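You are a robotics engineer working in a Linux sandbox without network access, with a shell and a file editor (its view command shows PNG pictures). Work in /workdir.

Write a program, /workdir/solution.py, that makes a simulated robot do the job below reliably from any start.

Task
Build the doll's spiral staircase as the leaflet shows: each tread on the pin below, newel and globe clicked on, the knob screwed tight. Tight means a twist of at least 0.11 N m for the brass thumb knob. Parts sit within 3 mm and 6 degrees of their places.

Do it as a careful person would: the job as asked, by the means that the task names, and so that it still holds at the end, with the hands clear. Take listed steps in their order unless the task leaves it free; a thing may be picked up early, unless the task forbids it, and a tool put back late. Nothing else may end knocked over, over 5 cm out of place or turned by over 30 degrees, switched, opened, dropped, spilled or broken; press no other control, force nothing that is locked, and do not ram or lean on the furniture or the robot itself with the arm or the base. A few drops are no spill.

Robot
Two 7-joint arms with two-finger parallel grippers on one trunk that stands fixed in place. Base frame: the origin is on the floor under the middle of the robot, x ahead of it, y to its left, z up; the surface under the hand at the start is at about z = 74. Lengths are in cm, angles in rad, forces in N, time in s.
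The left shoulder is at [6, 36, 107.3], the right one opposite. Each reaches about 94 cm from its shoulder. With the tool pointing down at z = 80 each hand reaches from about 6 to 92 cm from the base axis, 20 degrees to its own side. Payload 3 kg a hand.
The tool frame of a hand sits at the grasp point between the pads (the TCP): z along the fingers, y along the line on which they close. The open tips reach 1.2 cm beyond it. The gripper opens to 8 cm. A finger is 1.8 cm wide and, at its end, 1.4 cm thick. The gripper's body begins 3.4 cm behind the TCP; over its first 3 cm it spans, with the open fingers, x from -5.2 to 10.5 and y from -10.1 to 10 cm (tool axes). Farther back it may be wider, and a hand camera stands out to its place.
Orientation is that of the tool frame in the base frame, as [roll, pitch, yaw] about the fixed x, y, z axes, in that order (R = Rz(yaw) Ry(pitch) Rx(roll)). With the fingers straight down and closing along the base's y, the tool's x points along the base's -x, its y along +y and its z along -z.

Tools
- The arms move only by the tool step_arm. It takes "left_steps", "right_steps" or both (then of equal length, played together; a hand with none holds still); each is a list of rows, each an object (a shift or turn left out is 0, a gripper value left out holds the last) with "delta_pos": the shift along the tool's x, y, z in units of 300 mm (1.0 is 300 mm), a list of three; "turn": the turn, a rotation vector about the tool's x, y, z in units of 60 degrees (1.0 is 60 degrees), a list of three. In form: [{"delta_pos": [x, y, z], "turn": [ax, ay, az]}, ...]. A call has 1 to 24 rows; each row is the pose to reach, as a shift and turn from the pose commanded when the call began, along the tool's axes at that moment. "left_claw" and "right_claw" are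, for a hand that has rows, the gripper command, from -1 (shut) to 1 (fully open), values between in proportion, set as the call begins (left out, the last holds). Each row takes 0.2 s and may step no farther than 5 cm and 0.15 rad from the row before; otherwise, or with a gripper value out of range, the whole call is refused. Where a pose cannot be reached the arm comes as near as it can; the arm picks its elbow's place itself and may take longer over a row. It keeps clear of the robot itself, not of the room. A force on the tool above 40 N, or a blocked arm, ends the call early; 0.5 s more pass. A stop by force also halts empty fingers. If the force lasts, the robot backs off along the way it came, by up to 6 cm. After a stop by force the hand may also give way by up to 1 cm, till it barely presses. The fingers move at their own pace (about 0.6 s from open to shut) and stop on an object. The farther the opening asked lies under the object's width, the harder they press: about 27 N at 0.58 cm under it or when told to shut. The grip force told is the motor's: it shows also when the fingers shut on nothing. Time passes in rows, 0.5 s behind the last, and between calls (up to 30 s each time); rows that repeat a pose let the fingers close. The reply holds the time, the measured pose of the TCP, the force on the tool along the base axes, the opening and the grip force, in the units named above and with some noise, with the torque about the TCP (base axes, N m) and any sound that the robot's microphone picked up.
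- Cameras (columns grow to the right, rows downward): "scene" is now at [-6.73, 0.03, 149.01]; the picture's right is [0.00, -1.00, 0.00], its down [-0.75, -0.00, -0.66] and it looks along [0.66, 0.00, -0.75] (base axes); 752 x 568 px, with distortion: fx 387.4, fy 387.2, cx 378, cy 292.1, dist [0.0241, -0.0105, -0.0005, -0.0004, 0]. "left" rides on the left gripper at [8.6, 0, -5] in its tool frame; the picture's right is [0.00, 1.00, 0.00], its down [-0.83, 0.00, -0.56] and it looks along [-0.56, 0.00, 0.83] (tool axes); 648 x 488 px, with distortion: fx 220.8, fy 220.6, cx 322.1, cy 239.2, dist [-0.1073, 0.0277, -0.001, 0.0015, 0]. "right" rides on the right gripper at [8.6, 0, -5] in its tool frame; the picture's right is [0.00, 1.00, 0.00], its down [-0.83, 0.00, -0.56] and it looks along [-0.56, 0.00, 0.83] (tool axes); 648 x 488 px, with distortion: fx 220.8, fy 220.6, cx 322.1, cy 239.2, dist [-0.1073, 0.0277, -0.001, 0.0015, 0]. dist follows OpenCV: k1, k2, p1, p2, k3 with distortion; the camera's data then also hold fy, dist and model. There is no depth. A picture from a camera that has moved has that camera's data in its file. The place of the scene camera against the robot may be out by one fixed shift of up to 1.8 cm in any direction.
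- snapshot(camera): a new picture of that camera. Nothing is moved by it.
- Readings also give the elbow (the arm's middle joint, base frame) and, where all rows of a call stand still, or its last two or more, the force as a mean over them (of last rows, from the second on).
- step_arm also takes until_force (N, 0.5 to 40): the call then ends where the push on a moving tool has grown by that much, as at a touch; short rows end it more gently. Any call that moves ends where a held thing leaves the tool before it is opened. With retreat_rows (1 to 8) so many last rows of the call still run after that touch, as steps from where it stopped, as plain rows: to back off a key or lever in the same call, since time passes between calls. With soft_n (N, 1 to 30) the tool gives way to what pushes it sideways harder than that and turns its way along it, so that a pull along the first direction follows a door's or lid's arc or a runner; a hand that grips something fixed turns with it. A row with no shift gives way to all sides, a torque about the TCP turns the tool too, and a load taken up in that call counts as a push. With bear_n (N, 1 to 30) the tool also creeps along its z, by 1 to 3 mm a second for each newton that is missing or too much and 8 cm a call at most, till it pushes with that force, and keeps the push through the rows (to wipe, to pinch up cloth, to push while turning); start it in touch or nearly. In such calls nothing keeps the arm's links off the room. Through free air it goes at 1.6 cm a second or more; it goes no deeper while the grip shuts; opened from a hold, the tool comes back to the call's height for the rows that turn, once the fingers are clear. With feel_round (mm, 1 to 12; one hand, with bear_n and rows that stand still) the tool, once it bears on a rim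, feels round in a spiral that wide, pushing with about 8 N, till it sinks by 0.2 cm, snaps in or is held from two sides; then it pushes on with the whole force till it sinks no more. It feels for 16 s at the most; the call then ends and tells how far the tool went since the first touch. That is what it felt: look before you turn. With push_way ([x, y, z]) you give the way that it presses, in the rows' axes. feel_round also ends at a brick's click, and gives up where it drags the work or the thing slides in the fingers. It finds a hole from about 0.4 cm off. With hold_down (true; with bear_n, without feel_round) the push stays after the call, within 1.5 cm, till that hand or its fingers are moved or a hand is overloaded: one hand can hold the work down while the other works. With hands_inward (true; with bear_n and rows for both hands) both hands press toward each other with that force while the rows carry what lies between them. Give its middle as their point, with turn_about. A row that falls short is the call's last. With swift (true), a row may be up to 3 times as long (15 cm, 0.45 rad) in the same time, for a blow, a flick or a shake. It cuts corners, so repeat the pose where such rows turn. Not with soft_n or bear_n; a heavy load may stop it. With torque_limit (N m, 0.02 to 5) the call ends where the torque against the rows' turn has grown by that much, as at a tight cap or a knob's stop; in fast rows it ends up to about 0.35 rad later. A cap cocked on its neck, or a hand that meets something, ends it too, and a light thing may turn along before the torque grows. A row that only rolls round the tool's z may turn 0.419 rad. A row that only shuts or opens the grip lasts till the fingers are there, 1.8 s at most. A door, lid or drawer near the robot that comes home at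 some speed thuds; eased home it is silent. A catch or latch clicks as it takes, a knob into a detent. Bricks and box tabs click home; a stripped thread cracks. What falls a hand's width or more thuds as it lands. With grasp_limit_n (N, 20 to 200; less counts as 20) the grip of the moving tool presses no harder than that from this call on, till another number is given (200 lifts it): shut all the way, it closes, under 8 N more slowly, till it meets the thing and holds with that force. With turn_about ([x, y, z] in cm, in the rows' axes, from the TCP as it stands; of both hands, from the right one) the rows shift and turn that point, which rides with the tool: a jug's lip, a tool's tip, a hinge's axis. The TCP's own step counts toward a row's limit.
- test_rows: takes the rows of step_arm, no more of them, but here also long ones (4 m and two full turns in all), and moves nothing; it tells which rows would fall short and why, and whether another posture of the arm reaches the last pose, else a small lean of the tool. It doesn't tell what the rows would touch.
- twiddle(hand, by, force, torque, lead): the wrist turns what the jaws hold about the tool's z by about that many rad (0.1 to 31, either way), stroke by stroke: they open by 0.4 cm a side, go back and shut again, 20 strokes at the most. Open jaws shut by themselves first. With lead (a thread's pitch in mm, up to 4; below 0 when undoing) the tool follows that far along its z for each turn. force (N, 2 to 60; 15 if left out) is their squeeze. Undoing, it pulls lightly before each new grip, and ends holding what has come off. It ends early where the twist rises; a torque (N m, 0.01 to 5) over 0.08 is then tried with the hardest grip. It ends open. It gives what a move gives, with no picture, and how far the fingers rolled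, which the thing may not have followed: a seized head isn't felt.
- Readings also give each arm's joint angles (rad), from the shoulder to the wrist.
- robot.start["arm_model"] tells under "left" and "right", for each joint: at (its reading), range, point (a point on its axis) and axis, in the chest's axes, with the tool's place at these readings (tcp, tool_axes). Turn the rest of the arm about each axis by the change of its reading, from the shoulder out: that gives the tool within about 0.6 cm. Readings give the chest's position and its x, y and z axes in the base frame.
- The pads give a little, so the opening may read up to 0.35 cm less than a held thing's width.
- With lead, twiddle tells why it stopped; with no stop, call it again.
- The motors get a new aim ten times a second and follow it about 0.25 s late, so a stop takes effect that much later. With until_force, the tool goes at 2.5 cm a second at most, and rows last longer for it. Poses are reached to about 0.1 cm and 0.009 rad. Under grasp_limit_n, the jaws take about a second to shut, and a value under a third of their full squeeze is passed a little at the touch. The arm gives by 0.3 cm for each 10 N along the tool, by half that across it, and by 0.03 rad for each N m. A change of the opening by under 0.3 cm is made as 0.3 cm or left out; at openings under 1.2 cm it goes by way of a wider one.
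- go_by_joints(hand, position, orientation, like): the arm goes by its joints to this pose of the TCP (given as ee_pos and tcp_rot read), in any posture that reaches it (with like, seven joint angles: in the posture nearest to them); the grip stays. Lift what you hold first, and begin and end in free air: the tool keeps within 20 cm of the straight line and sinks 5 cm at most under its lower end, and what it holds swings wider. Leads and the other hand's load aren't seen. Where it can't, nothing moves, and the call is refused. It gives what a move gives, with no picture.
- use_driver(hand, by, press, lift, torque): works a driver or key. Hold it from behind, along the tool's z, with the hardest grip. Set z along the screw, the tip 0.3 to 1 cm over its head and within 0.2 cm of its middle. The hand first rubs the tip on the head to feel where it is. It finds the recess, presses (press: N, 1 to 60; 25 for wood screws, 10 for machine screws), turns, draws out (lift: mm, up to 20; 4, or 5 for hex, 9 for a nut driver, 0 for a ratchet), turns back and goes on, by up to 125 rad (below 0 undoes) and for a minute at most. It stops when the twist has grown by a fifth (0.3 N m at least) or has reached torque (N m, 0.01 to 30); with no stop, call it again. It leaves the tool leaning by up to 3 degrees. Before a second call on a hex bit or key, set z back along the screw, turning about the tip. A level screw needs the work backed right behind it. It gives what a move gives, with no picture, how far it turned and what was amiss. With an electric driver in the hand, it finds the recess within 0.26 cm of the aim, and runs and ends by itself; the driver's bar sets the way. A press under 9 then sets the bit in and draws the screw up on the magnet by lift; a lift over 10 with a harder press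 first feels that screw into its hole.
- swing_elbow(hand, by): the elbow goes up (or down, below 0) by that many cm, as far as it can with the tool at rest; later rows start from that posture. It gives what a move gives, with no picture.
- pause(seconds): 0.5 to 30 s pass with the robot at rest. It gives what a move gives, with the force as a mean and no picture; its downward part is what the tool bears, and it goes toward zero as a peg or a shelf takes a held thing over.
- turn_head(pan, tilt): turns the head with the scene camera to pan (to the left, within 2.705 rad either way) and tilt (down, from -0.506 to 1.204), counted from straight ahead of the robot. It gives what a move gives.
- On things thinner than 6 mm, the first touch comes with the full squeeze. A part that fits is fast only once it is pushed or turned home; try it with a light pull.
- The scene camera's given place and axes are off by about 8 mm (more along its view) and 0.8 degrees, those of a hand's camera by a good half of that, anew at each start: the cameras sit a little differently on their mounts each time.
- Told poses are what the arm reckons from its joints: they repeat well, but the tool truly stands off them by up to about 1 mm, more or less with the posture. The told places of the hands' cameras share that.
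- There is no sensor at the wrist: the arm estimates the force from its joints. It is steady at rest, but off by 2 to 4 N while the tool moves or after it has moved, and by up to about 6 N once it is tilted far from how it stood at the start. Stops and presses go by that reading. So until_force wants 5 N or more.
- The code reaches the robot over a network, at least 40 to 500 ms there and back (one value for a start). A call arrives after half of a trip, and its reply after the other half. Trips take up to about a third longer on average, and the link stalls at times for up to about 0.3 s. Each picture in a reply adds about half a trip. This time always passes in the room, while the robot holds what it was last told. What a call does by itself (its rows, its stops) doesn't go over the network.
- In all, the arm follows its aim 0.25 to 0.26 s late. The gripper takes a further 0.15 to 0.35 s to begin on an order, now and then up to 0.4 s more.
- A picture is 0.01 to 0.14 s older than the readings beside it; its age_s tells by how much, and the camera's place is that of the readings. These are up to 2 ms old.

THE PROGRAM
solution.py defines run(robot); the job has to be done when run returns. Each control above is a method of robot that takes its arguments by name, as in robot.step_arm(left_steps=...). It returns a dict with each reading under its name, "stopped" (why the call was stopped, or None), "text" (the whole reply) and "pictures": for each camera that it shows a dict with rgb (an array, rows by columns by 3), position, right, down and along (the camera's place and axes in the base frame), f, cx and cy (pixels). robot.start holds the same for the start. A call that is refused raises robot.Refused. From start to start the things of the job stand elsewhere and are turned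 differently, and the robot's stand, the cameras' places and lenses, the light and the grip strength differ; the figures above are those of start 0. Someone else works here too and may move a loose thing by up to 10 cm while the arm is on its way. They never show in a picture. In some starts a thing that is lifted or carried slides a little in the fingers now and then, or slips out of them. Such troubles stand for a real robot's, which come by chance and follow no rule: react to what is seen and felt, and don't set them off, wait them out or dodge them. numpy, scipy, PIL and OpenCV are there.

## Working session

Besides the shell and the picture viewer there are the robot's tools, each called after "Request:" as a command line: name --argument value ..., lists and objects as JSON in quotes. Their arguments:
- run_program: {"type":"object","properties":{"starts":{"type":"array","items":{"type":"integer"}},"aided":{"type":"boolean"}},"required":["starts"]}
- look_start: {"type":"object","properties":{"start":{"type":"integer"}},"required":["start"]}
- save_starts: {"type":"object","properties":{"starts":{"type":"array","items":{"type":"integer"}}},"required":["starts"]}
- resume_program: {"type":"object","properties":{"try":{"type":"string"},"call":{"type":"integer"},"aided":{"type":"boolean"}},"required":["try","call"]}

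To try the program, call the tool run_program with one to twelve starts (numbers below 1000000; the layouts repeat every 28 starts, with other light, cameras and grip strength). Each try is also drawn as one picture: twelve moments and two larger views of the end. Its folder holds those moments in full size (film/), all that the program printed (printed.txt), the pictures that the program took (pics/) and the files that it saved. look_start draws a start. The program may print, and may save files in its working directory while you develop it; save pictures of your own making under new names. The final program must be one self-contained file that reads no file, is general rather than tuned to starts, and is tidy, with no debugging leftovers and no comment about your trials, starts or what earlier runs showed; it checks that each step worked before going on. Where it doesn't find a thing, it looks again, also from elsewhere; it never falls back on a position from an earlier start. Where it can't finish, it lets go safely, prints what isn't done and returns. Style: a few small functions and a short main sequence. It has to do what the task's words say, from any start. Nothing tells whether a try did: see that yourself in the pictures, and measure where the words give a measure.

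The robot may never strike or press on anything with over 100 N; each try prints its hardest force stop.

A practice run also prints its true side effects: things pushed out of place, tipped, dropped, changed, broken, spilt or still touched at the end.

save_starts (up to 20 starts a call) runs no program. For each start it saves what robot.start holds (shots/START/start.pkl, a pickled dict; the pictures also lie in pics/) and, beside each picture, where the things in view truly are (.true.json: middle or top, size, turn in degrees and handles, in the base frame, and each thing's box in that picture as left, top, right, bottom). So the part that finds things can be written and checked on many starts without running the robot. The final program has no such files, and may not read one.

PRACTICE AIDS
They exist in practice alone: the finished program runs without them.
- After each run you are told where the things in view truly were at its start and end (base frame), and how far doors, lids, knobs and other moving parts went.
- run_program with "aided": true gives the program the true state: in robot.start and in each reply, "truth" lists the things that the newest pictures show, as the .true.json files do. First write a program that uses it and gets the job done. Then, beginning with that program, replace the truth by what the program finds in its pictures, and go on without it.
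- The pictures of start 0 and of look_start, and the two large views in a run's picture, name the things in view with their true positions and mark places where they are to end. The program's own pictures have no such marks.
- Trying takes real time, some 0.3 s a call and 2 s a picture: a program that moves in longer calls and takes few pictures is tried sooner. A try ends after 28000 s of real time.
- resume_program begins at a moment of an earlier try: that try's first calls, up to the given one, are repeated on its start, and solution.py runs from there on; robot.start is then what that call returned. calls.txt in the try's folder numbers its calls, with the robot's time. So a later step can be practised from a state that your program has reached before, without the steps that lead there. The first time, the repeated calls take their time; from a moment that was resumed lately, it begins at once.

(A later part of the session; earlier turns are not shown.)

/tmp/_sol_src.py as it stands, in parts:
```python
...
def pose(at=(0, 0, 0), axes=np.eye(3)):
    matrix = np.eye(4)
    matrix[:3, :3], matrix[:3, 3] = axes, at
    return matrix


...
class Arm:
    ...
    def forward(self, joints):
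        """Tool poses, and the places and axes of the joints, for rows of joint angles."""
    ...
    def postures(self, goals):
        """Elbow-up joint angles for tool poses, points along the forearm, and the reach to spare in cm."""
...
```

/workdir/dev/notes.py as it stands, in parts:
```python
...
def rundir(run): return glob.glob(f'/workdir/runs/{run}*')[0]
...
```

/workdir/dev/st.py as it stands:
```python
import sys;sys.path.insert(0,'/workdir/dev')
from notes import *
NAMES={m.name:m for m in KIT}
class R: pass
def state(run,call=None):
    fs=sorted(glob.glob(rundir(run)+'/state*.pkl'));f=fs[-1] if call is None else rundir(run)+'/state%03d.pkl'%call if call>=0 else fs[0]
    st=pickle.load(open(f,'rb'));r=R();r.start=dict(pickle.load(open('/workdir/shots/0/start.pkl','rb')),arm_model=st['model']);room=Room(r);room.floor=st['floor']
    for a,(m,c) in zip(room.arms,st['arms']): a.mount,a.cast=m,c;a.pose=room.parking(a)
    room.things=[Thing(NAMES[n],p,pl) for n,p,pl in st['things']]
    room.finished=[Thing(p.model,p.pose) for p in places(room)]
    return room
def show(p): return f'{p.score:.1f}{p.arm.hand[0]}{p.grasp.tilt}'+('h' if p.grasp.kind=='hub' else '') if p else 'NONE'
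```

Request:
run_program --starts '[35,33,38,31]'

```text
start 35: the program ran to its end; ended at 834 s after 329 calls; force stops 0; side effects: none; picture: runs/028_start35/film.png
truly, at the start (base frame, cm): stair tread middle [57.9, 27.3, 78.7], turned -129.0 degrees; stair tread middle [59.1, -18.0, 78.7], turned 154.0 degrees; stair tread middle [69.9, 43.2, 78.2], turned -5.0 degrees; stair tread middle [62.2, -34.0, 78.7], turned 90.0 degrees; stair tread middle [69.2, 20.9, 78.7], turned -105.0 degrees; stair tread middle [69.2, -16.7, 78.7], turned -105.0 degrees; stair tread middle [55.0, 38.0, 78.7], turned 132.0 degrees; stair tread middle [69.2, -28.4, 78.7], turned -105.0 degrees; stair tread middle [80.2, 18.4, 78.7], turned 33.0 degrees; stair tread middle [79.0, -16.7, 78.7], turned -105.0 degrees; stair tread middle [82.5, 36.0, 78.7], turned 150.0 degrees; wide landing middle [78.7, -28.7, 78.7], turned 174.0 degrees; wooden collar middle [64.7, 34.6, 75.9], turned 14.0 degrees; tiny bay topiary middle [54.4, 4.6, 77.4], turned -116.0 degrees; brass thumb knob middle [58.5, 19.3, 76.2], turned -28.0 degrees; newel post middle [58.8, 1.4, 78.4], turned -90.0 degrees
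truly, at the end (base frame, cm): stair tread middle [63.5, 6.9, 78.7], turned -133.0 degrees; stair tread middle [73.1, 0.6, 80.1], turned 180.0 degrees; stair tread middle [77.8, -1.2, 84.7], turned -89.0 degrees; stair tread middle [74.3, -1.0, 81.6], turned -150.0 degrees; stair tread middle [79.2, 0.0, 86.3], turned -59.0 degrees; stair tread middle [69.2, -16.7, 78.7], turned -105.0 degrees; stair tread middle [76.1, -1.6, 83.2], turned -119.0 degrees; stair tread middle [69.2, -28.4, 78.7], turned -105.0 degrees; stair tread middle [80.2, 18.4, 78.7], turned 33.0 degrees; stair tread middle [79.0, -16.7, 78.7], turned -105.0 degrees; stair tread middle [82.5, 36.0, 78.7], turned 150.0 degrees; wide landing middle [78.7, -28.7, 78.7], turned 174.0 degrees; wooden collar middle [64.7, 34.6, 75.9], turned 14.0 degrees; tiny bay topiary middle [82.5, 9.8, 78.8], turned -81.0 degrees; brass thumb knob middle [58.5, 19.3, 76.2], turned -28.0 degrees; newel post middle [67.7, 4.6, 79.8], turned -77.0 degrees
......................................................................................................................................................................................................................................................................................................................................................................................................................................................................................................................................................................................................................................................................................................................................................................................................................................................................................................................................................................................................................................................................................................................................................................................
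SUMMARY t 833.9 calls 329 | c296 the right arm fell short on its way (out of reach) | c303 the right arm fell short on its way (out of reach) | c311 the right arm fell short on its way (stopped in row 5 (right hand): the arm was blocked (upper arm on something outside); the commanded pose is now the measured one) | c314 the right arm fell short on its way (stopped in row 4 (right hand): the arm was blocked (forearm on something outside); the commanded pose is now the measured one) | c317 the right arm fell short on its way (stopped in row 5 (right hand): the arm was blocked; the commanded pose is now the measured one) | c320 the right arm fell short on its way (stopped in row 4 (right hand): the arm was blocked (forearm on something outside); the commanded pose is now the measured one) | c323 the right arm fell short on its way (stopped in row 4 (right hand): the arm was blocked (forearm on something outside); the commanded pose is now the measured one) | c326 the right arm fell short on its way (stopped in row 4 (right hand): the arm was blocked (forearm on something outside); the commanded pose is now the measured one) | c326 the tread could not be put in its place | c329 the right arm fell short on its way (stopped in row 3 (right hand): the arm was blocked (forearm on something outside); the commanded pose is now the measured one)

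start 33: the program ran to its end; ended at 1770 s after 651 calls; force stops 0; side effects: none; picture: runs/028_start33/film.png
truly, at the start (base frame, cm): stair tread middle [47.8, 16.3, 78.5], turned -81.0 degrees; stair tread middle [51.4, -23.5, 78.7], turned 87.0 degrees; stair tread middle [54.4, 27.6, 78.7], turned -105.0 degrees; stair tread middle [53.9, -33.2, 78.7], turned -150.0 degrees; stair tread middle [65.6, 28.1, 78.7], turned 149.0 degrees; stair tread middle [62.4, -23.7, 78.7], turned 7.0 degrees; stair tread middle [68.4, 37.9, 78.3], turned -3.0 degrees; stair tread middle [64.2, -33.4, 78.7], turned -105.0 degrees; stair tread middle [67.4, 13.4, 78.7], turned 125.0 degrees; stair tread middle [72.2, -20.8, 78.7], turned -178.0 degrees; stair tread middle [79.6, 27.2, 78.7], turned 158.0 degrees; wide landing middle [74.1, -39.4, 78.7], turned -86.0 degrees; wooden collar middle [49.1, 1.4, 75.9], turned 149.0 degrees; tiny bay topiary middle [66.8, -45.3, 75.2], turned 0.0 degrees; brass thumb knob middle [47.6, -9.2, 75.3], turned -145.0 degrees; newel post middle [53.8, -3.6, 78.4], turned -90.0 degrees
truly, at the end (base frame, cm): stair tread middle [74.2, -5.1, 86.3], turned -58.0 degrees; stair tread middle [69.3, -6.0, 81.6], turned -150.0 degrees; stair tread middle [74.8, -3.3, 87.9], turned -29.0 degrees; stair tread middle [68.1, -4.6, 80.1], turned 179.0 degrees; stair tread middle [71.0, -6.6, 83.2], turned -120.0 degrees; stair tread middle [69.9, 0.2, 94.3], turned 88.0 degrees; stair tread middle [74.5, -1.6, 89.5], turned 1.0 degrees; stair tread middle [71.6, 0.5, 92.7], turned 59.0 degrees; stair tread middle [72.8, -6.3, 84.7], turned -89.0 degrees; stair tread middle [73.3, -0.2, 91.1], turned 30.0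 degrees; stair tread middle [68.4, -0.9, 96.0], turned 118.0 degrees; wide landing middle [67.0, -3.6, 97.6], turned 147.0 degrees; wooden collar middle [71.2, -3.1, 96.6], turned -98.0 degrees; tiny bay topiary middle [77.5, 4.6, 78.8], turned 28.0 degrees; brass thumb knob middle [71.2, -3.1, 99.0], turned 76.0 degrees; newel post middle [62.7, -0.5, 79.8], turned 80.0 degrees
pped in row 6 (right 
   STOP 626 step_arm stopped in row 2 (right hand): it sank and bears again, or is held from two sides; the commanded pose is now the measured one
   FELT 626 ['the right tool went since the first touch: [0.0, 0.01, -0.02]'] [71.28 -3.03 99.88] 2.45
[120] c627 hold knob d [ 0.  0. -0.] [0. 0. 0.] q 0.60 w [0.89, -0.1, 22.14, 0.3, -0.4, -149.6] g 2.45
   STOP 629 step_arm stopped in row 6 (right 
STATE call 635 time 1599.9
   FELT 641 ['fingers rolled: 13.003', 'strokes: 5'] [71.25 -3.06 99.72] 3.78
   FELT 643 ['fingers rolled: 13.003', 'strokes: 5'] [71.3  -3.07 99.51] 3.78
   STOP 645 twiddle the twist at the wrist rose to the torque asked for
   FELT 645 ['fingers rolled: 9.634', 'strokes: 5'] [71.2  -3.03 99.33] 3.78
[121] c648 screw_tight knob at [71.19 -2.96 98.06] [  -0.    0. -150.] d [-0.01 -0.02  0.09] [-0.  0.  0.] q 0.37
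The staircase stands and its knob is tight.



............................................................................................................................................................................................................................................................................................................................................................................................................................................................................................................................................................................................................................................................................................................................................................................................................................................................................................................................................................................................................................................................................................................................................................................................................................................................................................................................................................................................................................................................................................................................................................
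SUMMARY t 1769.4 calls 651 | c268 the right arm fell short on its way (out of reach)

start 38: the program ran to its end; ended at 2105 s after 716 calls; force stops 0; side effects: none; picture: runs/028_start38/film.png
truly, at the start (base frame, cm): stair tread middle [43.9, 16.6, 78.7], turned -144.0 degrees; stair tread middle [40.3, -8.6, 78.7], turned 23.0 degrees; stair tread middle [60.4, 43.9, 77.9], turned -30.0 degrees; stair tread middle [44.1, -22.4, 78.7], turned -63.0 degrees; stair tread middle [56.2, 18.5, 78.7], turned -155.0 degrees; stair tread middle [54.2, -16.7, 78.7], turned -105.0 degrees; stair tread middle [55.8, 31.5, 78.7], turned 111.0 degrees; stair tread middle [59.1, -29.9, 78.7], turned 176.0 degrees; stair tread middle [67.1, 19.3, 78.7], turned -104.0 degrees; stair tread middle [64.0, -16.7, 78.7], turned -105.0 degrees; stair tread middle [70.3, 31.9, 78.7], turned -10.0 degrees; wide landing middle [70.2, -27.6, 78.7], turned 177.0 degrees; wooden collar middle [37.2, -0.2, 74.8], turned -105.0 degrees; tiny bay topiary middle [47.6, -7.9, 77.4], turned -82.0 degrees; brass thumb knob middle [37.6, 33.0, 75.5], turned -89.0 degrees; newel post middle [43.8, 1.4, 78.4], turned -90.0 degrees
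truly, at the end (base frame, cm): stair tread middle [64.7, 1.6, 87.9], turned -30.0 degrees; stair tread middle [59.2, -0.9, 81.6], turned -151.0 degrees; stair tread middle [64.1, -0.1, 86.3], turned -60.0 degrees; stair tread middle [61.5, 5.5, 92.7], turned 61.0 degrees; stair tread middle [58.2, 4.0, 96.0], turned 121.0 degrees; stair tread middle [63.2, 5.0, 91.1], turned 31.0 degrees; stair tread middle [60.9, -1.6, 83.2], turned -121.0 degrees; stair tread middle [58.0, 0.5, 80.1], turned 179.0 degrees; stair tread middle [62.7, -1.3, 84.7], turned -91.0 degrees; stair tread middle [59.7, 5.2, 94.3], turned 91.0 degrees; stair tread middle [64.4, 3.5, 89.5], turned 1.0 degrees; wide landing middle [57.1, 1.2, 97.6], turned 151.0 degrees; wooden collar middle [61.2, 2.0, 96.6], turned 58.0 degrees; tiny bay topiary middle [67.3, 9.7, 78.8], turned 148.0 degrees; brass thumb knob middle [61.2, 2.0, 99.0], turned 50.0 degrees; newel post middle [52.7, 4.5, 79.8], turned -140.0 degrees
 690 step_arm stopped in row 6 (left h
   STOP 691 step_arm stopped in row 2 (left hand): it sank and bears again, or is held from two sides; the commanded pose is now the measured one
   FELT 691 ['the left tool went since the first touch: [0.02, 0.01, -0.02]'] [61.29  2.12 99.89] 2.43
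[140] c692 hold knob d [-0.   -0.01 -0.03] [0. 0. 0.] q 0.64 w [0.76, 0.06, 22.18, -0.1, 0.1, 89.5] g 2.43
   STOP 694 step_arm stopped in row 6 (left h
STATE call 700 time 1916.0
   FELT 705 ['fingers rolled: 13.003', 'strokes: 6'] [61.28  2.04 99.75] 3.79
   FELT 707 ['fingers rolled: 13.003', 'strokes: 6'] [61.25  2.03 99.56] 3.81
   STOP 709 twiddle the twist at the wrist rose to the torque asked for
   FELT 709 ['fingers rolled: 10.507', 'strokes: 6'] [61.25  2.03 99.37] 3.81
[141] c712 screw_tight knob at [61.31  2.05 97.92] [ 0.  0. 90.] d [-0.01  0.02 -0.04] [ 0.  0. -0.] q 0.51
The staircase stands and its knob is tight.



............................................................................................................................................................................................................................................................................................................................................................................................................................................................................................................................................................................................................................................................................................................................................................................................................................................................................................................................................................................................................................................................................................................................................................................................................................................................................................................................................................................................................................................................................................................................................................
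SUMMARY t 2104.6 calls 716 | c112 the globe is not where it should be

start 31: the program ran to its end; ended at 2132 s after 898 calls; force stops 0; side effects: none; picture: runs/028_start31/film.png
truly, at the start (base frame, cm): stair tread middle [36.5, 18.0, 78.7], turned -87.0 degrees; stair tread middle [39.4, -11.7, 78.7], turned -105.0 degrees; stair tread middle [38.4, 41.2, 78.7], turned 5.0 degrees; stair tread middle [39.4, -23.4, 78.7], turned -105.0 degrees; stair tread middle [49.3, 22.0, 78.7], turned 5.0 degrees; stair tread middle [50.7, -13.0, 78.7], turned 77.0 degrees; stair tread middle [50.8, 42.4, 78.7], turned -112.0 degrees; stair tread middle [49.2, -23.4, 78.7], turned -105.0 degrees; stair tread middle [60.0, 23.1, 78.7], turned 99.0 degrees; stair tread middle [60.7, -8.9, 78.7], turned 117.0 degrees; stair tread middle [59.8, 43.6, 78.7], turned -98.0 degrees; wide landing middle [65.6, -26.7, 78.7], turned 98.0 degrees; wooden collar middle [34.7, 2.9, 75.9], turned 172.0 degrees; tiny bay topiary middle [32.9, -21.0, 76.5], turned 148.0 degrees; brass thumb knob middle [42.9, 15.6, 76.2], turned 55.0 degrees; newel post middle [38.8, 6.4, 78.4], turned -90.0 degrees
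truly, at the end (base frame, cm): stair tread middle [56.0, 3.6, 83.2], turned -120.0 degrees; stair tread middle [53.1, 5.6, 80.1], turned 180.0 degrees; stair tread middle [56.6, 10.7, 92.7], turned 59.0 degrees; stair tread middle [57.8, 3.9, 84.8], turned -89.0 degrees; stair tread middle [59.4, 8.6, 89.5], turned 0.0 degrees; stair tread middle [58.3, 10.0, 91.1], turned 30.0 degrees; stair tread middle [54.8, 10.4, 94.3], turned 88.0 degrees; stair tread middle [54.3, 4.2, 81.6], turned -150.0 degrees; stair tread middle [59.2, 5.1, 86.3], turned -59.0 degrees; stair tread middle [59.7, 6.8, 87.9], turned -29.0 degrees; stair tread middle [53.4, 9.3, 96.0], turned 117.0 degrees; wide landing middle [52.0, 6.6, 97.6], turned 147.0 degrees; wooden collar middle [56.2, 7.1, 96.6], turned -2.0 degrees; tiny bay topiary middle [62.5, 14.9, 78.8], turned -17.0 degrees; brass thumb knob middle [56.2, 7.1, 99.0], turned 107.0 degrees; newel post middle [47.7, 9.7, 79.8], turned -122.0 degrees
56.22   7.08 100.41] 2.38
[147] c874 hold knob d [-0.   -0.    0.02] [-0. -0.  0.] q 0.53 w [0.81, 0.1, 22.07, 0.1, -0.1, -150.0] g 2.38
   STOP 876 step_arm stopped in row 6 (right 
STATE call 882 time 1956.1
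   FELT 887 ['fingers rolled: 13.003', 'strokes: 6'] [56.2   7.05 99.64] 3.8
   FELT 889 ['fingers rolled: 13.003', 'strokes: 6'] [56.21  7.08 99.41] 3.8
   STOP 891 twiddle the twist at the wrist rose to the torque asked for
   FELT 891 ['fingers rolled: 10.053', 'strokes: 6'] [56.23  7.06 99.27] 3.78
[148] c894 screw_tight knob at [56.19  7.05 97.91] [   0.    0. -150.] d [-0.02  0.02  0.05] [ 0.  0. -0.] q 0.63
The staircase stands and its knob is tight.



............................................................................................................................................................................................................................................................................................................................................................................................................................................................................................................................................................................................................................................................................................................................................................................................................................................................................................................................................................................................................................................................................................................................................................................................................................................................................................................................................................................................................................................................................................................................................................
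SUMMARY t 2131.9 calls 898 | c168 the right arm refused a move (row 1 steps farther than a row can; nothing moved) | c220 no clear way for the right arm | c307 the left arm fell short on its way (out of reach) | c387 the left arm fell short on its way (out of reach) | c441 the left arm fell short on its way (out of reach)
```

```bash
cd /workdir; cp solution.py /workdir/dev/sol_028.py; python - <<'E'
import cv2,numpy as np
ims=[cv2.imread(f'/workdir/runs/028_start{s}/film.png')[600:] for s in (33,38,31,35)]
cv2.imwrite('/tmp/a.png',np.vstack(ims))
E
grep -v "^\[\|STOP.*stopped in row" runs/028_start35/printed.txt | cut -c1-220 | head -60
```

```text
STOCK c48 lacks [] new[58.8, 1.4, 78.5] kno[58.5, 19.3, 76.2] col[64.6, 34.6, 76.0] top[54.4, 4.6, 77.5] tre[69.2, -28.4, 78.7] tre[69.2, -16.7, 78.7] tre[59.2, -18.1, 78.7] tre[79.1, -16.6, 78.7] tre[69.2, 20.9, 78.7] t
STATE call 49 time 109.5
floor [75.415  1.978 76.322] 0.022219944856252047
PLAN c49 topiary z0.0 left waist -30 score 1.45 from [54.4  4.6 75. ] lean 0 (2s)
STATE call 73 time 166.2
PLAN c73 newel z0.0 left waist 0 score 2.72 from [58.8  1.4 75. ] lean 0 (1s)
   SOUND 91 ['heard: snap']
STATE call 97 time 217.8
PLAN c97 globe z6.3 left waist 0 score 2.00 from [55.1 -7.4 74.9] lean 0 (1s)
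   SOUND 119 ['heard: snap']
   FELT 119 ['the left tool went since the first touch: [-0.1, 0.05, -0.11]'] [67.61  4.58 84.07] 1.53
STATE call 126 time 292.1
PLAN c126 tread z0.0 right rail 55 score 2.34 from [ 62.6 -18.1  75. ] lean 0 (2s)
STATE call 156 time 366.8
PLAN c156 tread z1.6 right rail 55 score 1.94 from [ 63.6 -37.2  75. ] lean 0 (4s)
STATE call 186 time 444.8
PLAN c186 tread z3.2 left rail 55 score 2.35 from [58.1 36.6 74.9] lean 0 (2s)
STATE call 218 time 534.2
PLAN c218 tread z4.8 left rail 55 score 2.05 from [66.6 41.  74.9] lean 15 (3s)
STATE call 248 time 611.0
PLAN c248 tread z6.4 right rail 55 score 1.60 from [68.6 24.3 74.9] lean 0 (3s)
STATE call 281 time 707.4
PLAN c281 tread z8.0 right rail 55 score 1.58 from [58.7 30.6 75. ] lean 0 (3s)
   TROUBLE c296 the right arm fell short on its way (out of reach)
the right arm fell short on its way (out of reach); looking again
   TROUBLE c303 the right arm fell short on its way (out of reach)
   TROUBLE c311 the right arm fell short on its way (stopped in row 5 (right hand): the arm was blocked (upper arm on something outside); the commanded pose is now the measured one)
the right arm fell short on its way (stopped in row 5 (right hand): the arm was blocked (upper arm on something outside); the commanded pose is now the measured one); looking again
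   TROUBLE c314 the right arm fell short on its way (stopped in row 4 (right hand): the arm was blocked (forearm on something outside); the commanded pose is now the measured one)
the right arm fell short on its way (stopped in row 4 (right hand): the arm was blocked (forearm on something outside); the commanded pose is now the measured one); looking again
   TROUBLE c317 the right arm fell short on its way (stopped in row 5 (right hand): the arm was blocked; the commanded pose is now the measured one)
the right arm fell short on its way (stopped in row 5 (right hand): the arm was blocked; the commanded pose is now the measured one); looking again
   TROUBLE c320 the right arm fell short on its way (stopped in row 4 (right hand): the arm was blocked (forearm on something outside); the commanded pose is now the measured one)
the right arm fell short on its way (stopped in row 4 (right hand): the arm was blocked (forearm on something outside); the commanded pose is now the measured one); looking again
   TROUBLE c323 the right arm fell short on its way (stopped in row 4 (right hand): the arm was blocked (forearm on something outside); the commanded pose is now the measured one)
the right arm fell short on its way (stopped in row 4 (right hand): the arm was blocked (forearm on something outside); the commanded pose is now the measured one); looking again
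   TROUBLE c326 the right arm fell short on its way (stopped in row 4 (right hand): the arm was blocked (forearm on something outside); the commanded pose is now the measured one)
the right arm fell short on its way (stopped in row 4 (right hand): the arm was blocked (forearm on something outside); the commanded pose is now the measured one); looking again
   TROUBLE c326 the tread could not be put in its place
Not done: the tread could not be put in its place. The knob is not tight; not in place: {'landing': 1, 'tread': 6, 'knob': 1, 'collar': 1}
   TROUBLE c329 the right arm fell short on its way (stopped in row 3 (right hand): the arm was blocked (forearm on something outside); the commanded pose is now the measured one)



............................................................................................................................................................................................................................
SUMMARY t 833.9 calls 329 | c296 the right arm fell short on its way (out of reach) | c303 the right arm fell short on its way (out of reach) | c311 the right arm fell short on its way (stopped in row 5 (right hand): the
```

View /tmp/a.png

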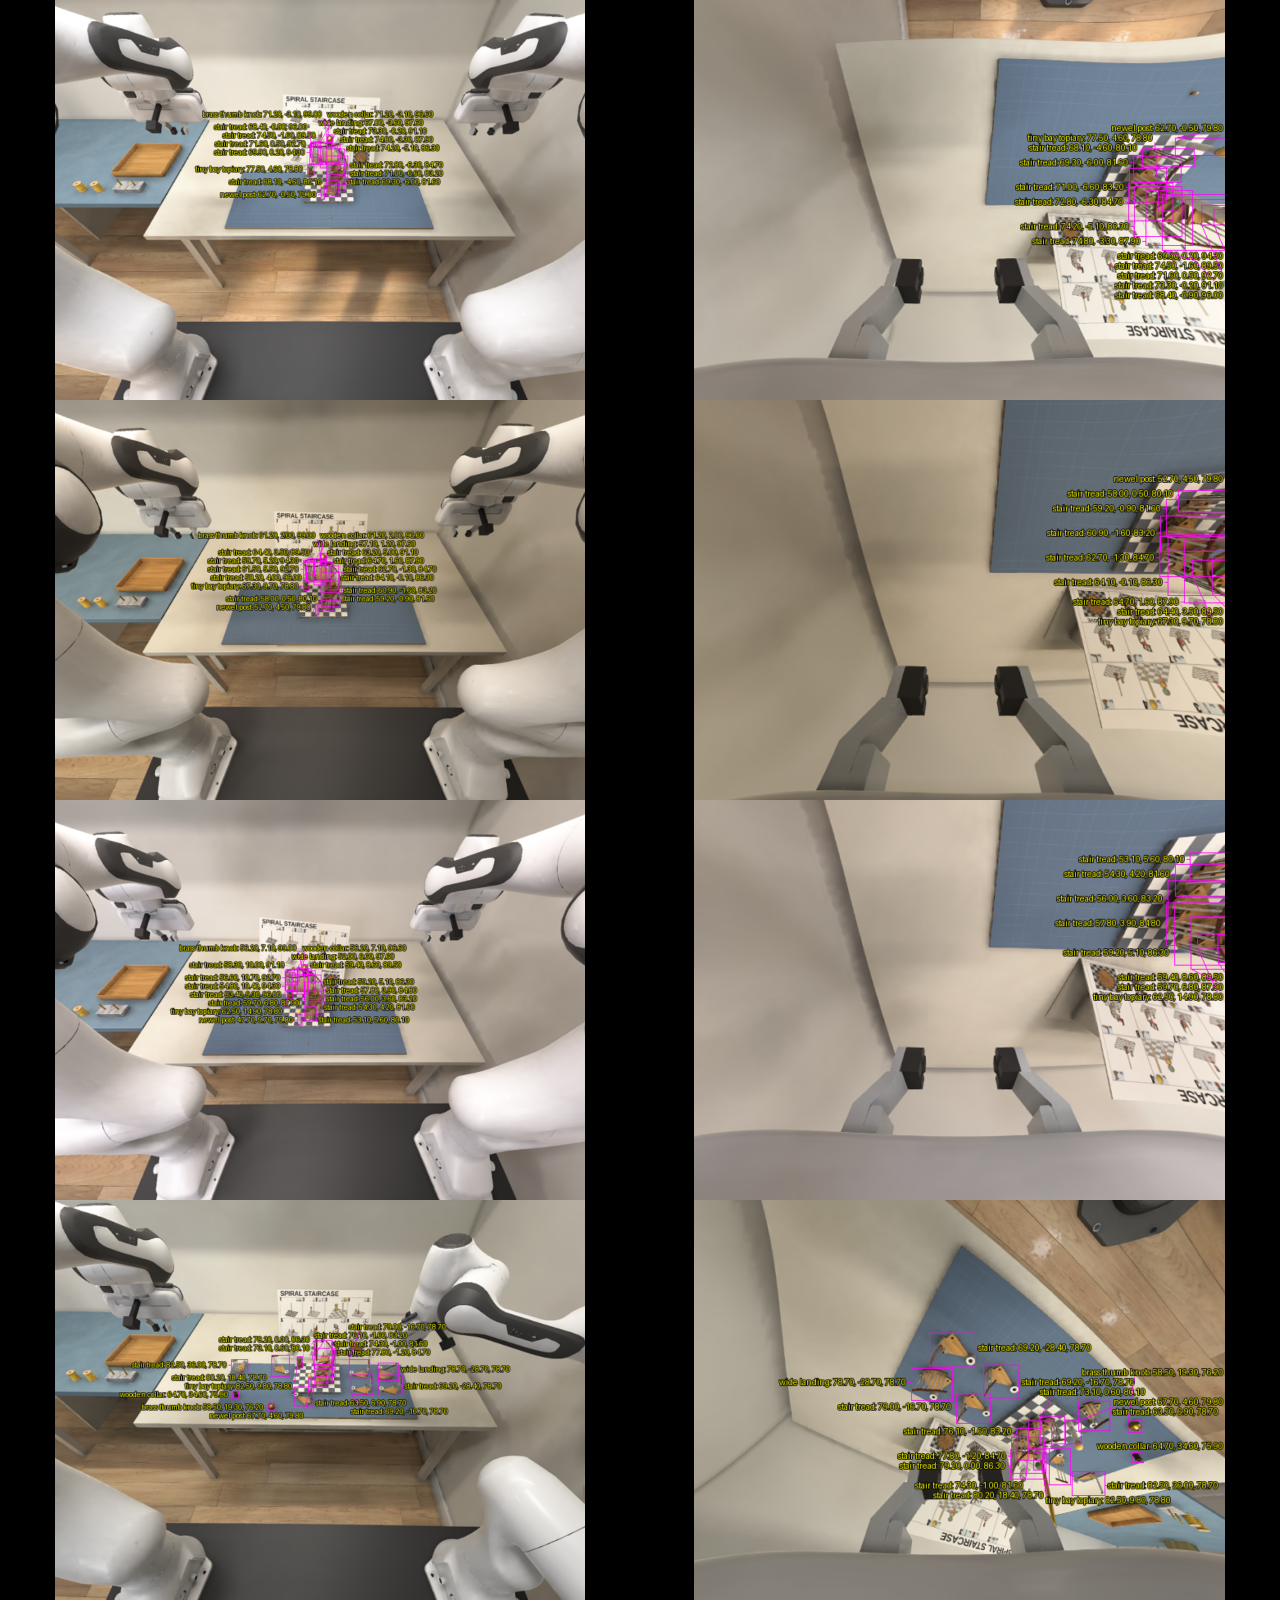

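```bash
cd /workdir; cat > dev/jn.py <<'E'
import sys;sys.path.insert(0,'/workdir/dev')
from st import *
run=sys.argv[1];room=state(run);lo,hi=map(int,sys.argv[2:4])
last=[None,None];C={int(l.split()[0]):l.split()[3] for l in open(rundir(run)+'/calls.txt')}
for l in open(rundir(run)+'/joints.txt'):
    r=eval(l)
    for i,arm in enumerate(room.arms):
        p,o,j,f=r[1+i];T=pose(p,Rotation.from_euler('xyz',o).as_matrix())
        if lo<=r[0]<=hi and (last[i] is None or np.abs(np.array(j)-last[i]).max()>.08):
            m,links,sp=arm.postures(T);piv=arm.forward(np.array([j]))[1][0];mp=arm.forward(m)[1][0]
            print(r[0],C[r[0]][:4],arm.hand[0],np.round(p).astype(int),T[:3,2].round(1),'real',np.round(j,1),'model',m[0].round(1),'elb',piv[3].round().astype(int),'d',(piv[3]-mp[3]).round().astype(int),'sp %.1f'%sp[0])
            last[i]=np.array(j)
E
python dev/jn.py 028_start35 246 315
```

```text
246 step l [77 -5 95] [ 0.8  0.3 -0.6] real [ 0.9  0.9 -0.5  1.4 -0.9  0.6 -1.4] model [ 0.7  0.8 -0.   1.3 -1.2  0.8 -1.3] elb [ 26  15 122] d [-3 -4 -1] sp 6.7
246 step r [ 61 -44 108] [ 0. -0. -1.] real [-0.1  0.  -0.   2.  -0.   1.1 -0.1] model [-0.1  0.  -0.1  2.  -0.   1.1 -0.1] elb [ 15 -37 139] d [0 0 0] sp 13.6
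249 step l [ 69  20 105] [ 0.5  0.2 -0.9] real [ 0.8  0.2 -0.5  2.  -0.4  0.5 -0.9] model [ 0.2  0.2  0.1  2.  -0.6  0.6 -0.8] elb [ 18  30 137] d [-1 -3  0] sp 13.7
250 step l [ 61  48 108] [ 0.  0. -1.] real [ 0.5  0.  -0.7  2.   0.   1.1 -0.2] model [-0.1  0.  -0.1  2.   0.   1.1 -0.2] elb [ 15  37 139] d [ 0 -1  0] sp 14.0
251 go_b l [ 61  48 108] [ 0.  0. -1.] real [ 0.2  0.  -0.4  2.   0.   1.1 -0.2] model [-0.1  0.  -0.1  2.   0.   1.1 -0.2] elb [ 15  38 139] d [0 0 0] sp 14.0
253 step r [ 64 -13  98] [ 0.5  0.1 -0.9] real [ 0.2  0.2  0.1  2.2 -0.5  0.3 -0.9] model [ 0.2  0.2  0.1  2.2 -0.5  0.3 -0.9] elb [ 20 -32 137] d [0 0 0] sp 10.7
254 step r [67 17 88] [ 0.8  0.1 -0.6] real [ 0.8  0.9 -0.1  1.4 -1.5  0.4 -1.2] model [ 0.9  0.9 -0.2  1.4 -1.4  0.4 -1.2] elb [ 27 -16 121] d [ 1 -1  0] sp 7.8
257 step r [69 17 85] [ 0.8  0.1 -0.6] real [ 0.8  1.  -0.1  1.3 -1.6  0.4 -1.2] model [ 0.9  1.  -0.3  1.3 -1.4  0.4 -1.2] elb [ 28 -15 118] d [ 1 -2  0] sp 6.3
259 step r [69 18 82] [ 0.8  0.1 -0.6] real [ 0.8  1.1 -0.1  1.2 -1.6  0.4 -1.1] model [ 0.9  1.1 -0.3  1.2 -1.4  0.3 -1.2] elb [ 29 -14 115] d [ 2 -2  0] sp 5.2
262 step r [ 66   5 100] [ 0.8  0.2 -0.6] real [ 0.7  0.4 -0.1  1.8 -1.6  0.2 -0.5] model [ 0.7  0.4 -0.2  1.8 -1.6  0.2 -0.5] elb [ 23 -24 133] d [ 0 -1  0] sp 10.1
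263 step r [ 71  -5 102] [ 0.6  0.5 -0.6] real [-0.1  0.5  0.4  1.9 -1.1 -0.2  1.4] model [-0.1  0.5  0.6  2.   0.5 -0.2 -0. ] elb [ 27 -34 132] d [ 1 -2 -1] sp 4.4
264 step r [ 74 -12 104] [ 0.5  0.6 -0.6] real [-0.6  0.6  1.1  2.   0.6  0.1  1.7] model [-0.1  0.4  0.4  1.9  1.3  0.3  1.3] elb [ 28 -43 130] d [ 3 -9 -3] sp 10.7
265 step r [ 82  -6 104] [ 0.5  0.6 -0.6] real [-0.1  0.7  0.7  1.6  0.6  0.2  1.9] model [0.  0.7 0.5 1.5 0.9 0.3 1.7] elb [ 32 -35 127] d [ 1 -3 -1] sp 3.8
267 step r [ 82  -2 107] [ 0.5  0.6 -0.6] real [0.1 0.7 0.4 1.5 0.7 0.3 1.9] model [0.1 0.7 0.5 1.5 0.7 0.2 1.9] elb [ 31 -30 127] d [0 0 0] sp 0.5
271 step r [82 -2 94] [ 0.5  0.6 -0.6] real [0.  0.9 0.6 1.4 0.8 0.1 1.6] model [-0.   0.9  0.6  1.5  0.7  0.1  1.7] elb [ 35 -31 121] d [0 1 0] sp 4.2
273 step r [82 -2 89] [ 0.5  0.6 -0.6] real [-0.   1.   0.7  1.4  0.8  0.1  1.5] model [-0.1  1.   0.7  1.4  0.7  0.   1.6] elb [ 36 -32 118] d [0 1 0] sp 5.2
279 step r [80 -4 96] [ 0.5  0.6 -0.6] real [-0.1  0.8  0.7  1.6  0.9  0.1  1.6] model [-0.1  0.8  0.7  1.6  0.9  0.1  1.6] elb [ 34 -33 124] d [0 0 0] sp 5.7
283 step r [70 -6 95] [ 0.6  0.5 -0.6] real [-0.3  0.7  0.9  2.   0.7 -0.3  0.8] model [-0.3  0.7  0.9  2.   0.7 -0.3  0.9] elb [ 31 -37 129] d [0 0 0] sp 2.7
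284 step r [59  5 94] [ 0.7  0.  -0.7] real [ 1.7  0.8 -1.   2.1  0.4 -0.  -0.6] model [ 0.7  0.4  0.   2.  -1.5  0.5  0.8] elb [  9  -9 125] d [-13  15  -8] sp 14.0
285 step r [53 12 92] [ 0.8 -0.2 -0.6] real [ 1.9  0.9 -1.1  2.  -0.3  0.5 -1.5] model [ 0.8  0.5  0.2  1.9 -1.4  1.  -0.9] elb [  4  -7 123] d [-17  11  -7] sp 16.3
286 step r [55 25 88] [ 0.8 -0.2 -0.6] real [ 1.7  1.2 -0.9  1.4 -0.2  0.7 -1.5] model [ 1.   0.9  0.1  1.3 -1.3  1.1 -1.1] elb [ 10  -5 115] d [-12   6  -5] sp 6.0
288 step r [56 24 85] [ 0.8 -0.2 -0.6] real [ 1.6  1.3 -0.9  1.3 -0.2  0.7 -1.5] model [ 1.   1.   0.1  1.2 -1.3  1.1 -1.1] elb [ 11  -4 112] d [-12   6  -5] sp 5.2
293 step r [ 51 -13  96] [ 0.8 -0.2 -0.6] real [ 2.2  0.8 -1.6  2.7 -0.4 -0.1 -1.4] model [ 0.2 -0.   0.4  2.5 -1.7  0.6 -0.6] elb [  0 -13 129] d [-12  19 -10] sp 6.0
294 step r [ 56 -17 100] [ 0.5  0.3 -0.8] real [ 2.6  0.1 -2.2  2.5  1.1  0.1 -1.2] model [ 0.4 -0.1  0.1  2.5  1.   0.1 -1.1] elb [ 11 -31 139] d [-1  2  0] sp 6.0
295 step r [ 61 -22 103] [ 0.1  0.8 -0.6] real [ 2.2 -0.1 -2.1  2.2  1.1  0.9  0.8] model [-0.1  0.1  0.1  2.2  1.1  1.   0.8] elb [ 16 -38 138] d [ 0 -2  0] sp 10.8
296 step r [ 84  -3 104] [ 0.1  0.8 -0.6] real [ 2.9 -1.4 -1.7  0.9 -0.6  1.   2.1] model [0.1 1.  0.3 0.9 0.7 1.  1.6] elb [ 38 -37 111] d [ 2 -7 -7] sp 1.8
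300 step r [ 61 -22 104] [ 0.2  0.8 -0.6] real [ 1.7 -0.9 -1.6  2.3 -0.1  0.5  1.5] model [-0.   0.   0.1  2.2  1.1  1.   0.7] elb [ 18 -59 127] d [  3 -23 -11] sp 10.7
301 step r [ 58 -18  98] [ 0.5  0.2 -0.8] real [ 2.  -0.3 -1.8  2.4 -1.2  0.1  0.5] model [ 0.2  0.   0.2  2.6  0.3 -0.  -0.7] elb [ 18 -43 137] d [  3 -10  -2] sp 5.6
302 step r [ 55 -14  92] [ 0.7 -0.3 -0.6] real [ 2.5 -0.4 -1.9  2.4 -1.8  1.  -0.7] model [ 0.3  0.2  0.2  2.4 -1.7  0.7 -0.6] elb [ 22 -38 136] d [ 5 -8 -2] sp 7.9
303 step r [62  4 88] [ 0.8 -0.3 -0.6] real [ 2.9 -1.7 -1.6  1.9 -2.6  1.9 -1.3] model [ 0.7  0.6  0.   1.8 -1.4  0.9 -0.9] elb [ 38 -37 102] d [ 14 -18 -26] sp 15.1
310 step r [ 61 -24 100] [ 0.4 -0.1 -0.9] real [ 2.  -1.4 -1.3  2.3 -1.7  1.6 -0. ] model [ 0.1  0.   0.1  2.4 -0.5  0.5 -0.5] elb [ 26 -61 114] d [ 12 -27 -25] sp 8.8
311 step r [ 61 -29 102] [ 0.3 -0.1 -1. ] real [ 1.9 -1.4 -1.3  2.2 -1.6  1.7  0.1] model [ 0.1 -0.   0.1  2.3 -0.3  0.6 -0.5] elb [ 24 -62 114] d [ 11 -28 -26] sp 9.1
```

```bash
cd /workdir; grep -v "^\[\|STOP.*stopped in row\|STATE\|looking again" runs/028_start31/printed.txt | cut -c1-150 | head -60
```

```text
STOCK c44 lacks [] top[32.9, -21.0, 76.6] new[38.8, 6.4, 78.5] kno[42.9, 15.6, 76.3] col[34.7, 2.9, 76.0] tre[49.2, -23.3, 78.7] tre[39.4, -11.6, 78.7
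floor [55.413  7.024 76.379] 0.04535322802336145
PLAN c45 topiary z0.0 left waist 0 score 2.05 from [ 32.9 -21.   74.1] lean 0 (2s)
PLAN c73 newel z0.0 left waist 0 score 2.53 from [38.8  6.4 75. ] lean 0 (1s)
   SOUND 96 ['heard: snap']
PLAN c102 globe z6.3 right waist 0 score 1.46 from [43.7  6.8 74.9] lean 0 (2s)
   SOUND 125 ['heard: snap']
   FELT 125 ['the right tool went since the first touch: [0.08, 0.13, -0.16]'] [47.87  9.75 84.06] 1.52
PLAN c132 tread z0.0 right rail 55 score 2.40 from [38.8 -8.3 75. ] lean 0 (2s)
PLAN c163 tread z1.6 right rail 55 score 2.27 from [34.8 21.  75. ] lean 0 (2s)
   TROUBLE c168 the right arm refused a move (row 1 steps farther than a row can; nothing moved)
STOCK c211 lacks [] kno[42.9, 15.6, 76.3] col[34.7, 2.9, 76.0] tre[49.2, -23.3, 78.7] tre[39.4, -23.3, 78.7] tre[50.8, -13.1, 78.7] tre[55.9, 29.7, 78
PLAN c211 tread z1.6 right rail 55 score 2.04 from [ 51.5 -16.4  75. ] lean 0 (3s)
   TROUBLE c220 no clear way for the right arm
STOCK c272 lacks [] kno[42.9, 15.6, 76.3] col[34.7, 2.9, 76.0] tre[49.2, -23.3, 78.7] tre[44.4, 31.0, 78.7] tre[55.9, 29.7, 78.7] tre[39.4, -23.3, 78.
PLAN c272 tread z1.6 right rail 45 score 1.95 from [ 48.6 -20.   75. ] lean 0 (4s)
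PLAN c302 tread z3.2 left rail 55 score 2.32 from [ 38.8 -20.   75. ] lean 0 (2s)
   TROUBLE c307 the left arm fell short on its way (out of reach)
STOCK c349 lacks [] col[34.7, 2.9, 76.0] kno[42.9, 15.6, 76.3] tre[39.4, -23.3, 78.7] tre[49.2, 22.0, 78.8] tre[44.4, 31.0, 78.7] tre[55.9, 29.7, 78.7
PLAN c349 tread z3.2 right rail 55 score 2.27 from [34.8 21.  75.1] lean 0 (2s)
PLAN c380 tread z4.8 left rail 55 score 2.32 from [ 38.8 -20.   75. ] lean 0 (2s)
   TROUBLE c387 the left arm fell short on its way (out of reach)
STOCK c429 lacks [] kno[42.9, 15.6, 76.3] col[34.7, 2.9, 76.0] tre[44.4, 31.0, 78.8] tre[55.9, 29.7, 78.7] tre[39.4, -23.3, 78.7] tre[49.2, 22.0, 78.7
PLAN c429 tread z4.8 left rail 65 score 2.11 from [ 38.8 -20.   75. ] lean 0 (3s)
   TROUBLE c441 the left arm fell short on its way (out of reach)
STOCK c494 lacks [] kno[42.9, 15.6, 76.3] col[34.7, 2.9, 76.0] tre[49.2, 22.0, 78.7] tre[44.4, 31.0, 78.7] tre[44.6, -17.0, 78.7] tre[55.9, 29.7, 78.7
PLAN c494 tread z4.8 left rail 55 score 1.99 from [ 45.7 -13.8  75. ] lean 0 (3s)
PLAN c525 tread z6.4 left rail 45 score 1.89 from [58.1 27.1 75. ] lean 0 (3s)
PLAN c558 tread z8.0 left rail 45 score 1.82 from [ 63.4 -10.9  74.9] lean 0 (3s)
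PLAN c588 tread z9.6 left rail 55 score 2.42 from [46.2 20.3 75. ] lean 0 (1s)
PLAN c616 tread z11.2 right rail 55 score 2.00 from [45.9 28.  75. ] lean 0 (2s)
PLAN c648 tread z12.8 left rail 45 score 2.40 from [35.3 39.6 75. ] lean 0 (0s)
PLAN c688 tread z14.4 left rail 30 score 2.63 from [50.6 45.8 75. ] lean 0 (0s)
PLAN c731 tread z16.0 left rail 30 score 2.56 from [58.7 46.9 75. ] lean 0 (0s)
PLAN c789 landing z17.6 right rail 45 score 2.63 from [ 68.6 -29.4  75. ] lean 0 (0s)
PLAN c826 collar z19.2 right waist 0 score 2.00 from [34.7  2.9 75. ] lean 0 (0s)
   FELT 849 ['the right tool went since the first touch: [0.03, 0.07, -0.01]'] [56.18  7.06 97.49] 1.73
PLAN c856 knob z22.0 right waist 0 score 2.19 from [42.9 15.6 75. ] lean 0 (0s)
   FELT 873 ['the right tool went since the first touch: [0.01, -0.01, 0.0]'] [ 56.22   7.08 100.41] 2.38
   FELT 887 ['fingers rolled: 13.003', 'strokes: 6'] [56.2   7.05 99.64] 3.8
   FELT 889 ['fingers rolled: 13.003', 'strokes: 6'] [56.21  7.08 99.41] 3.8
   STOP 891 twiddle the twist at the wrist rose to the torque asked for
   FELT 891 ['fingers rolled: 10.053', 'strokes: 6'] [56.23  7.06 99.27] 3.78
The staircase stands and its knob is tight.



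......................................................................................................................................................
SUMMARY t 2131.9 calls 898 | c168 the right arm refused a move (row 1 steps farther than a row can; nothing moved) | c220 no clear way for the right a
```

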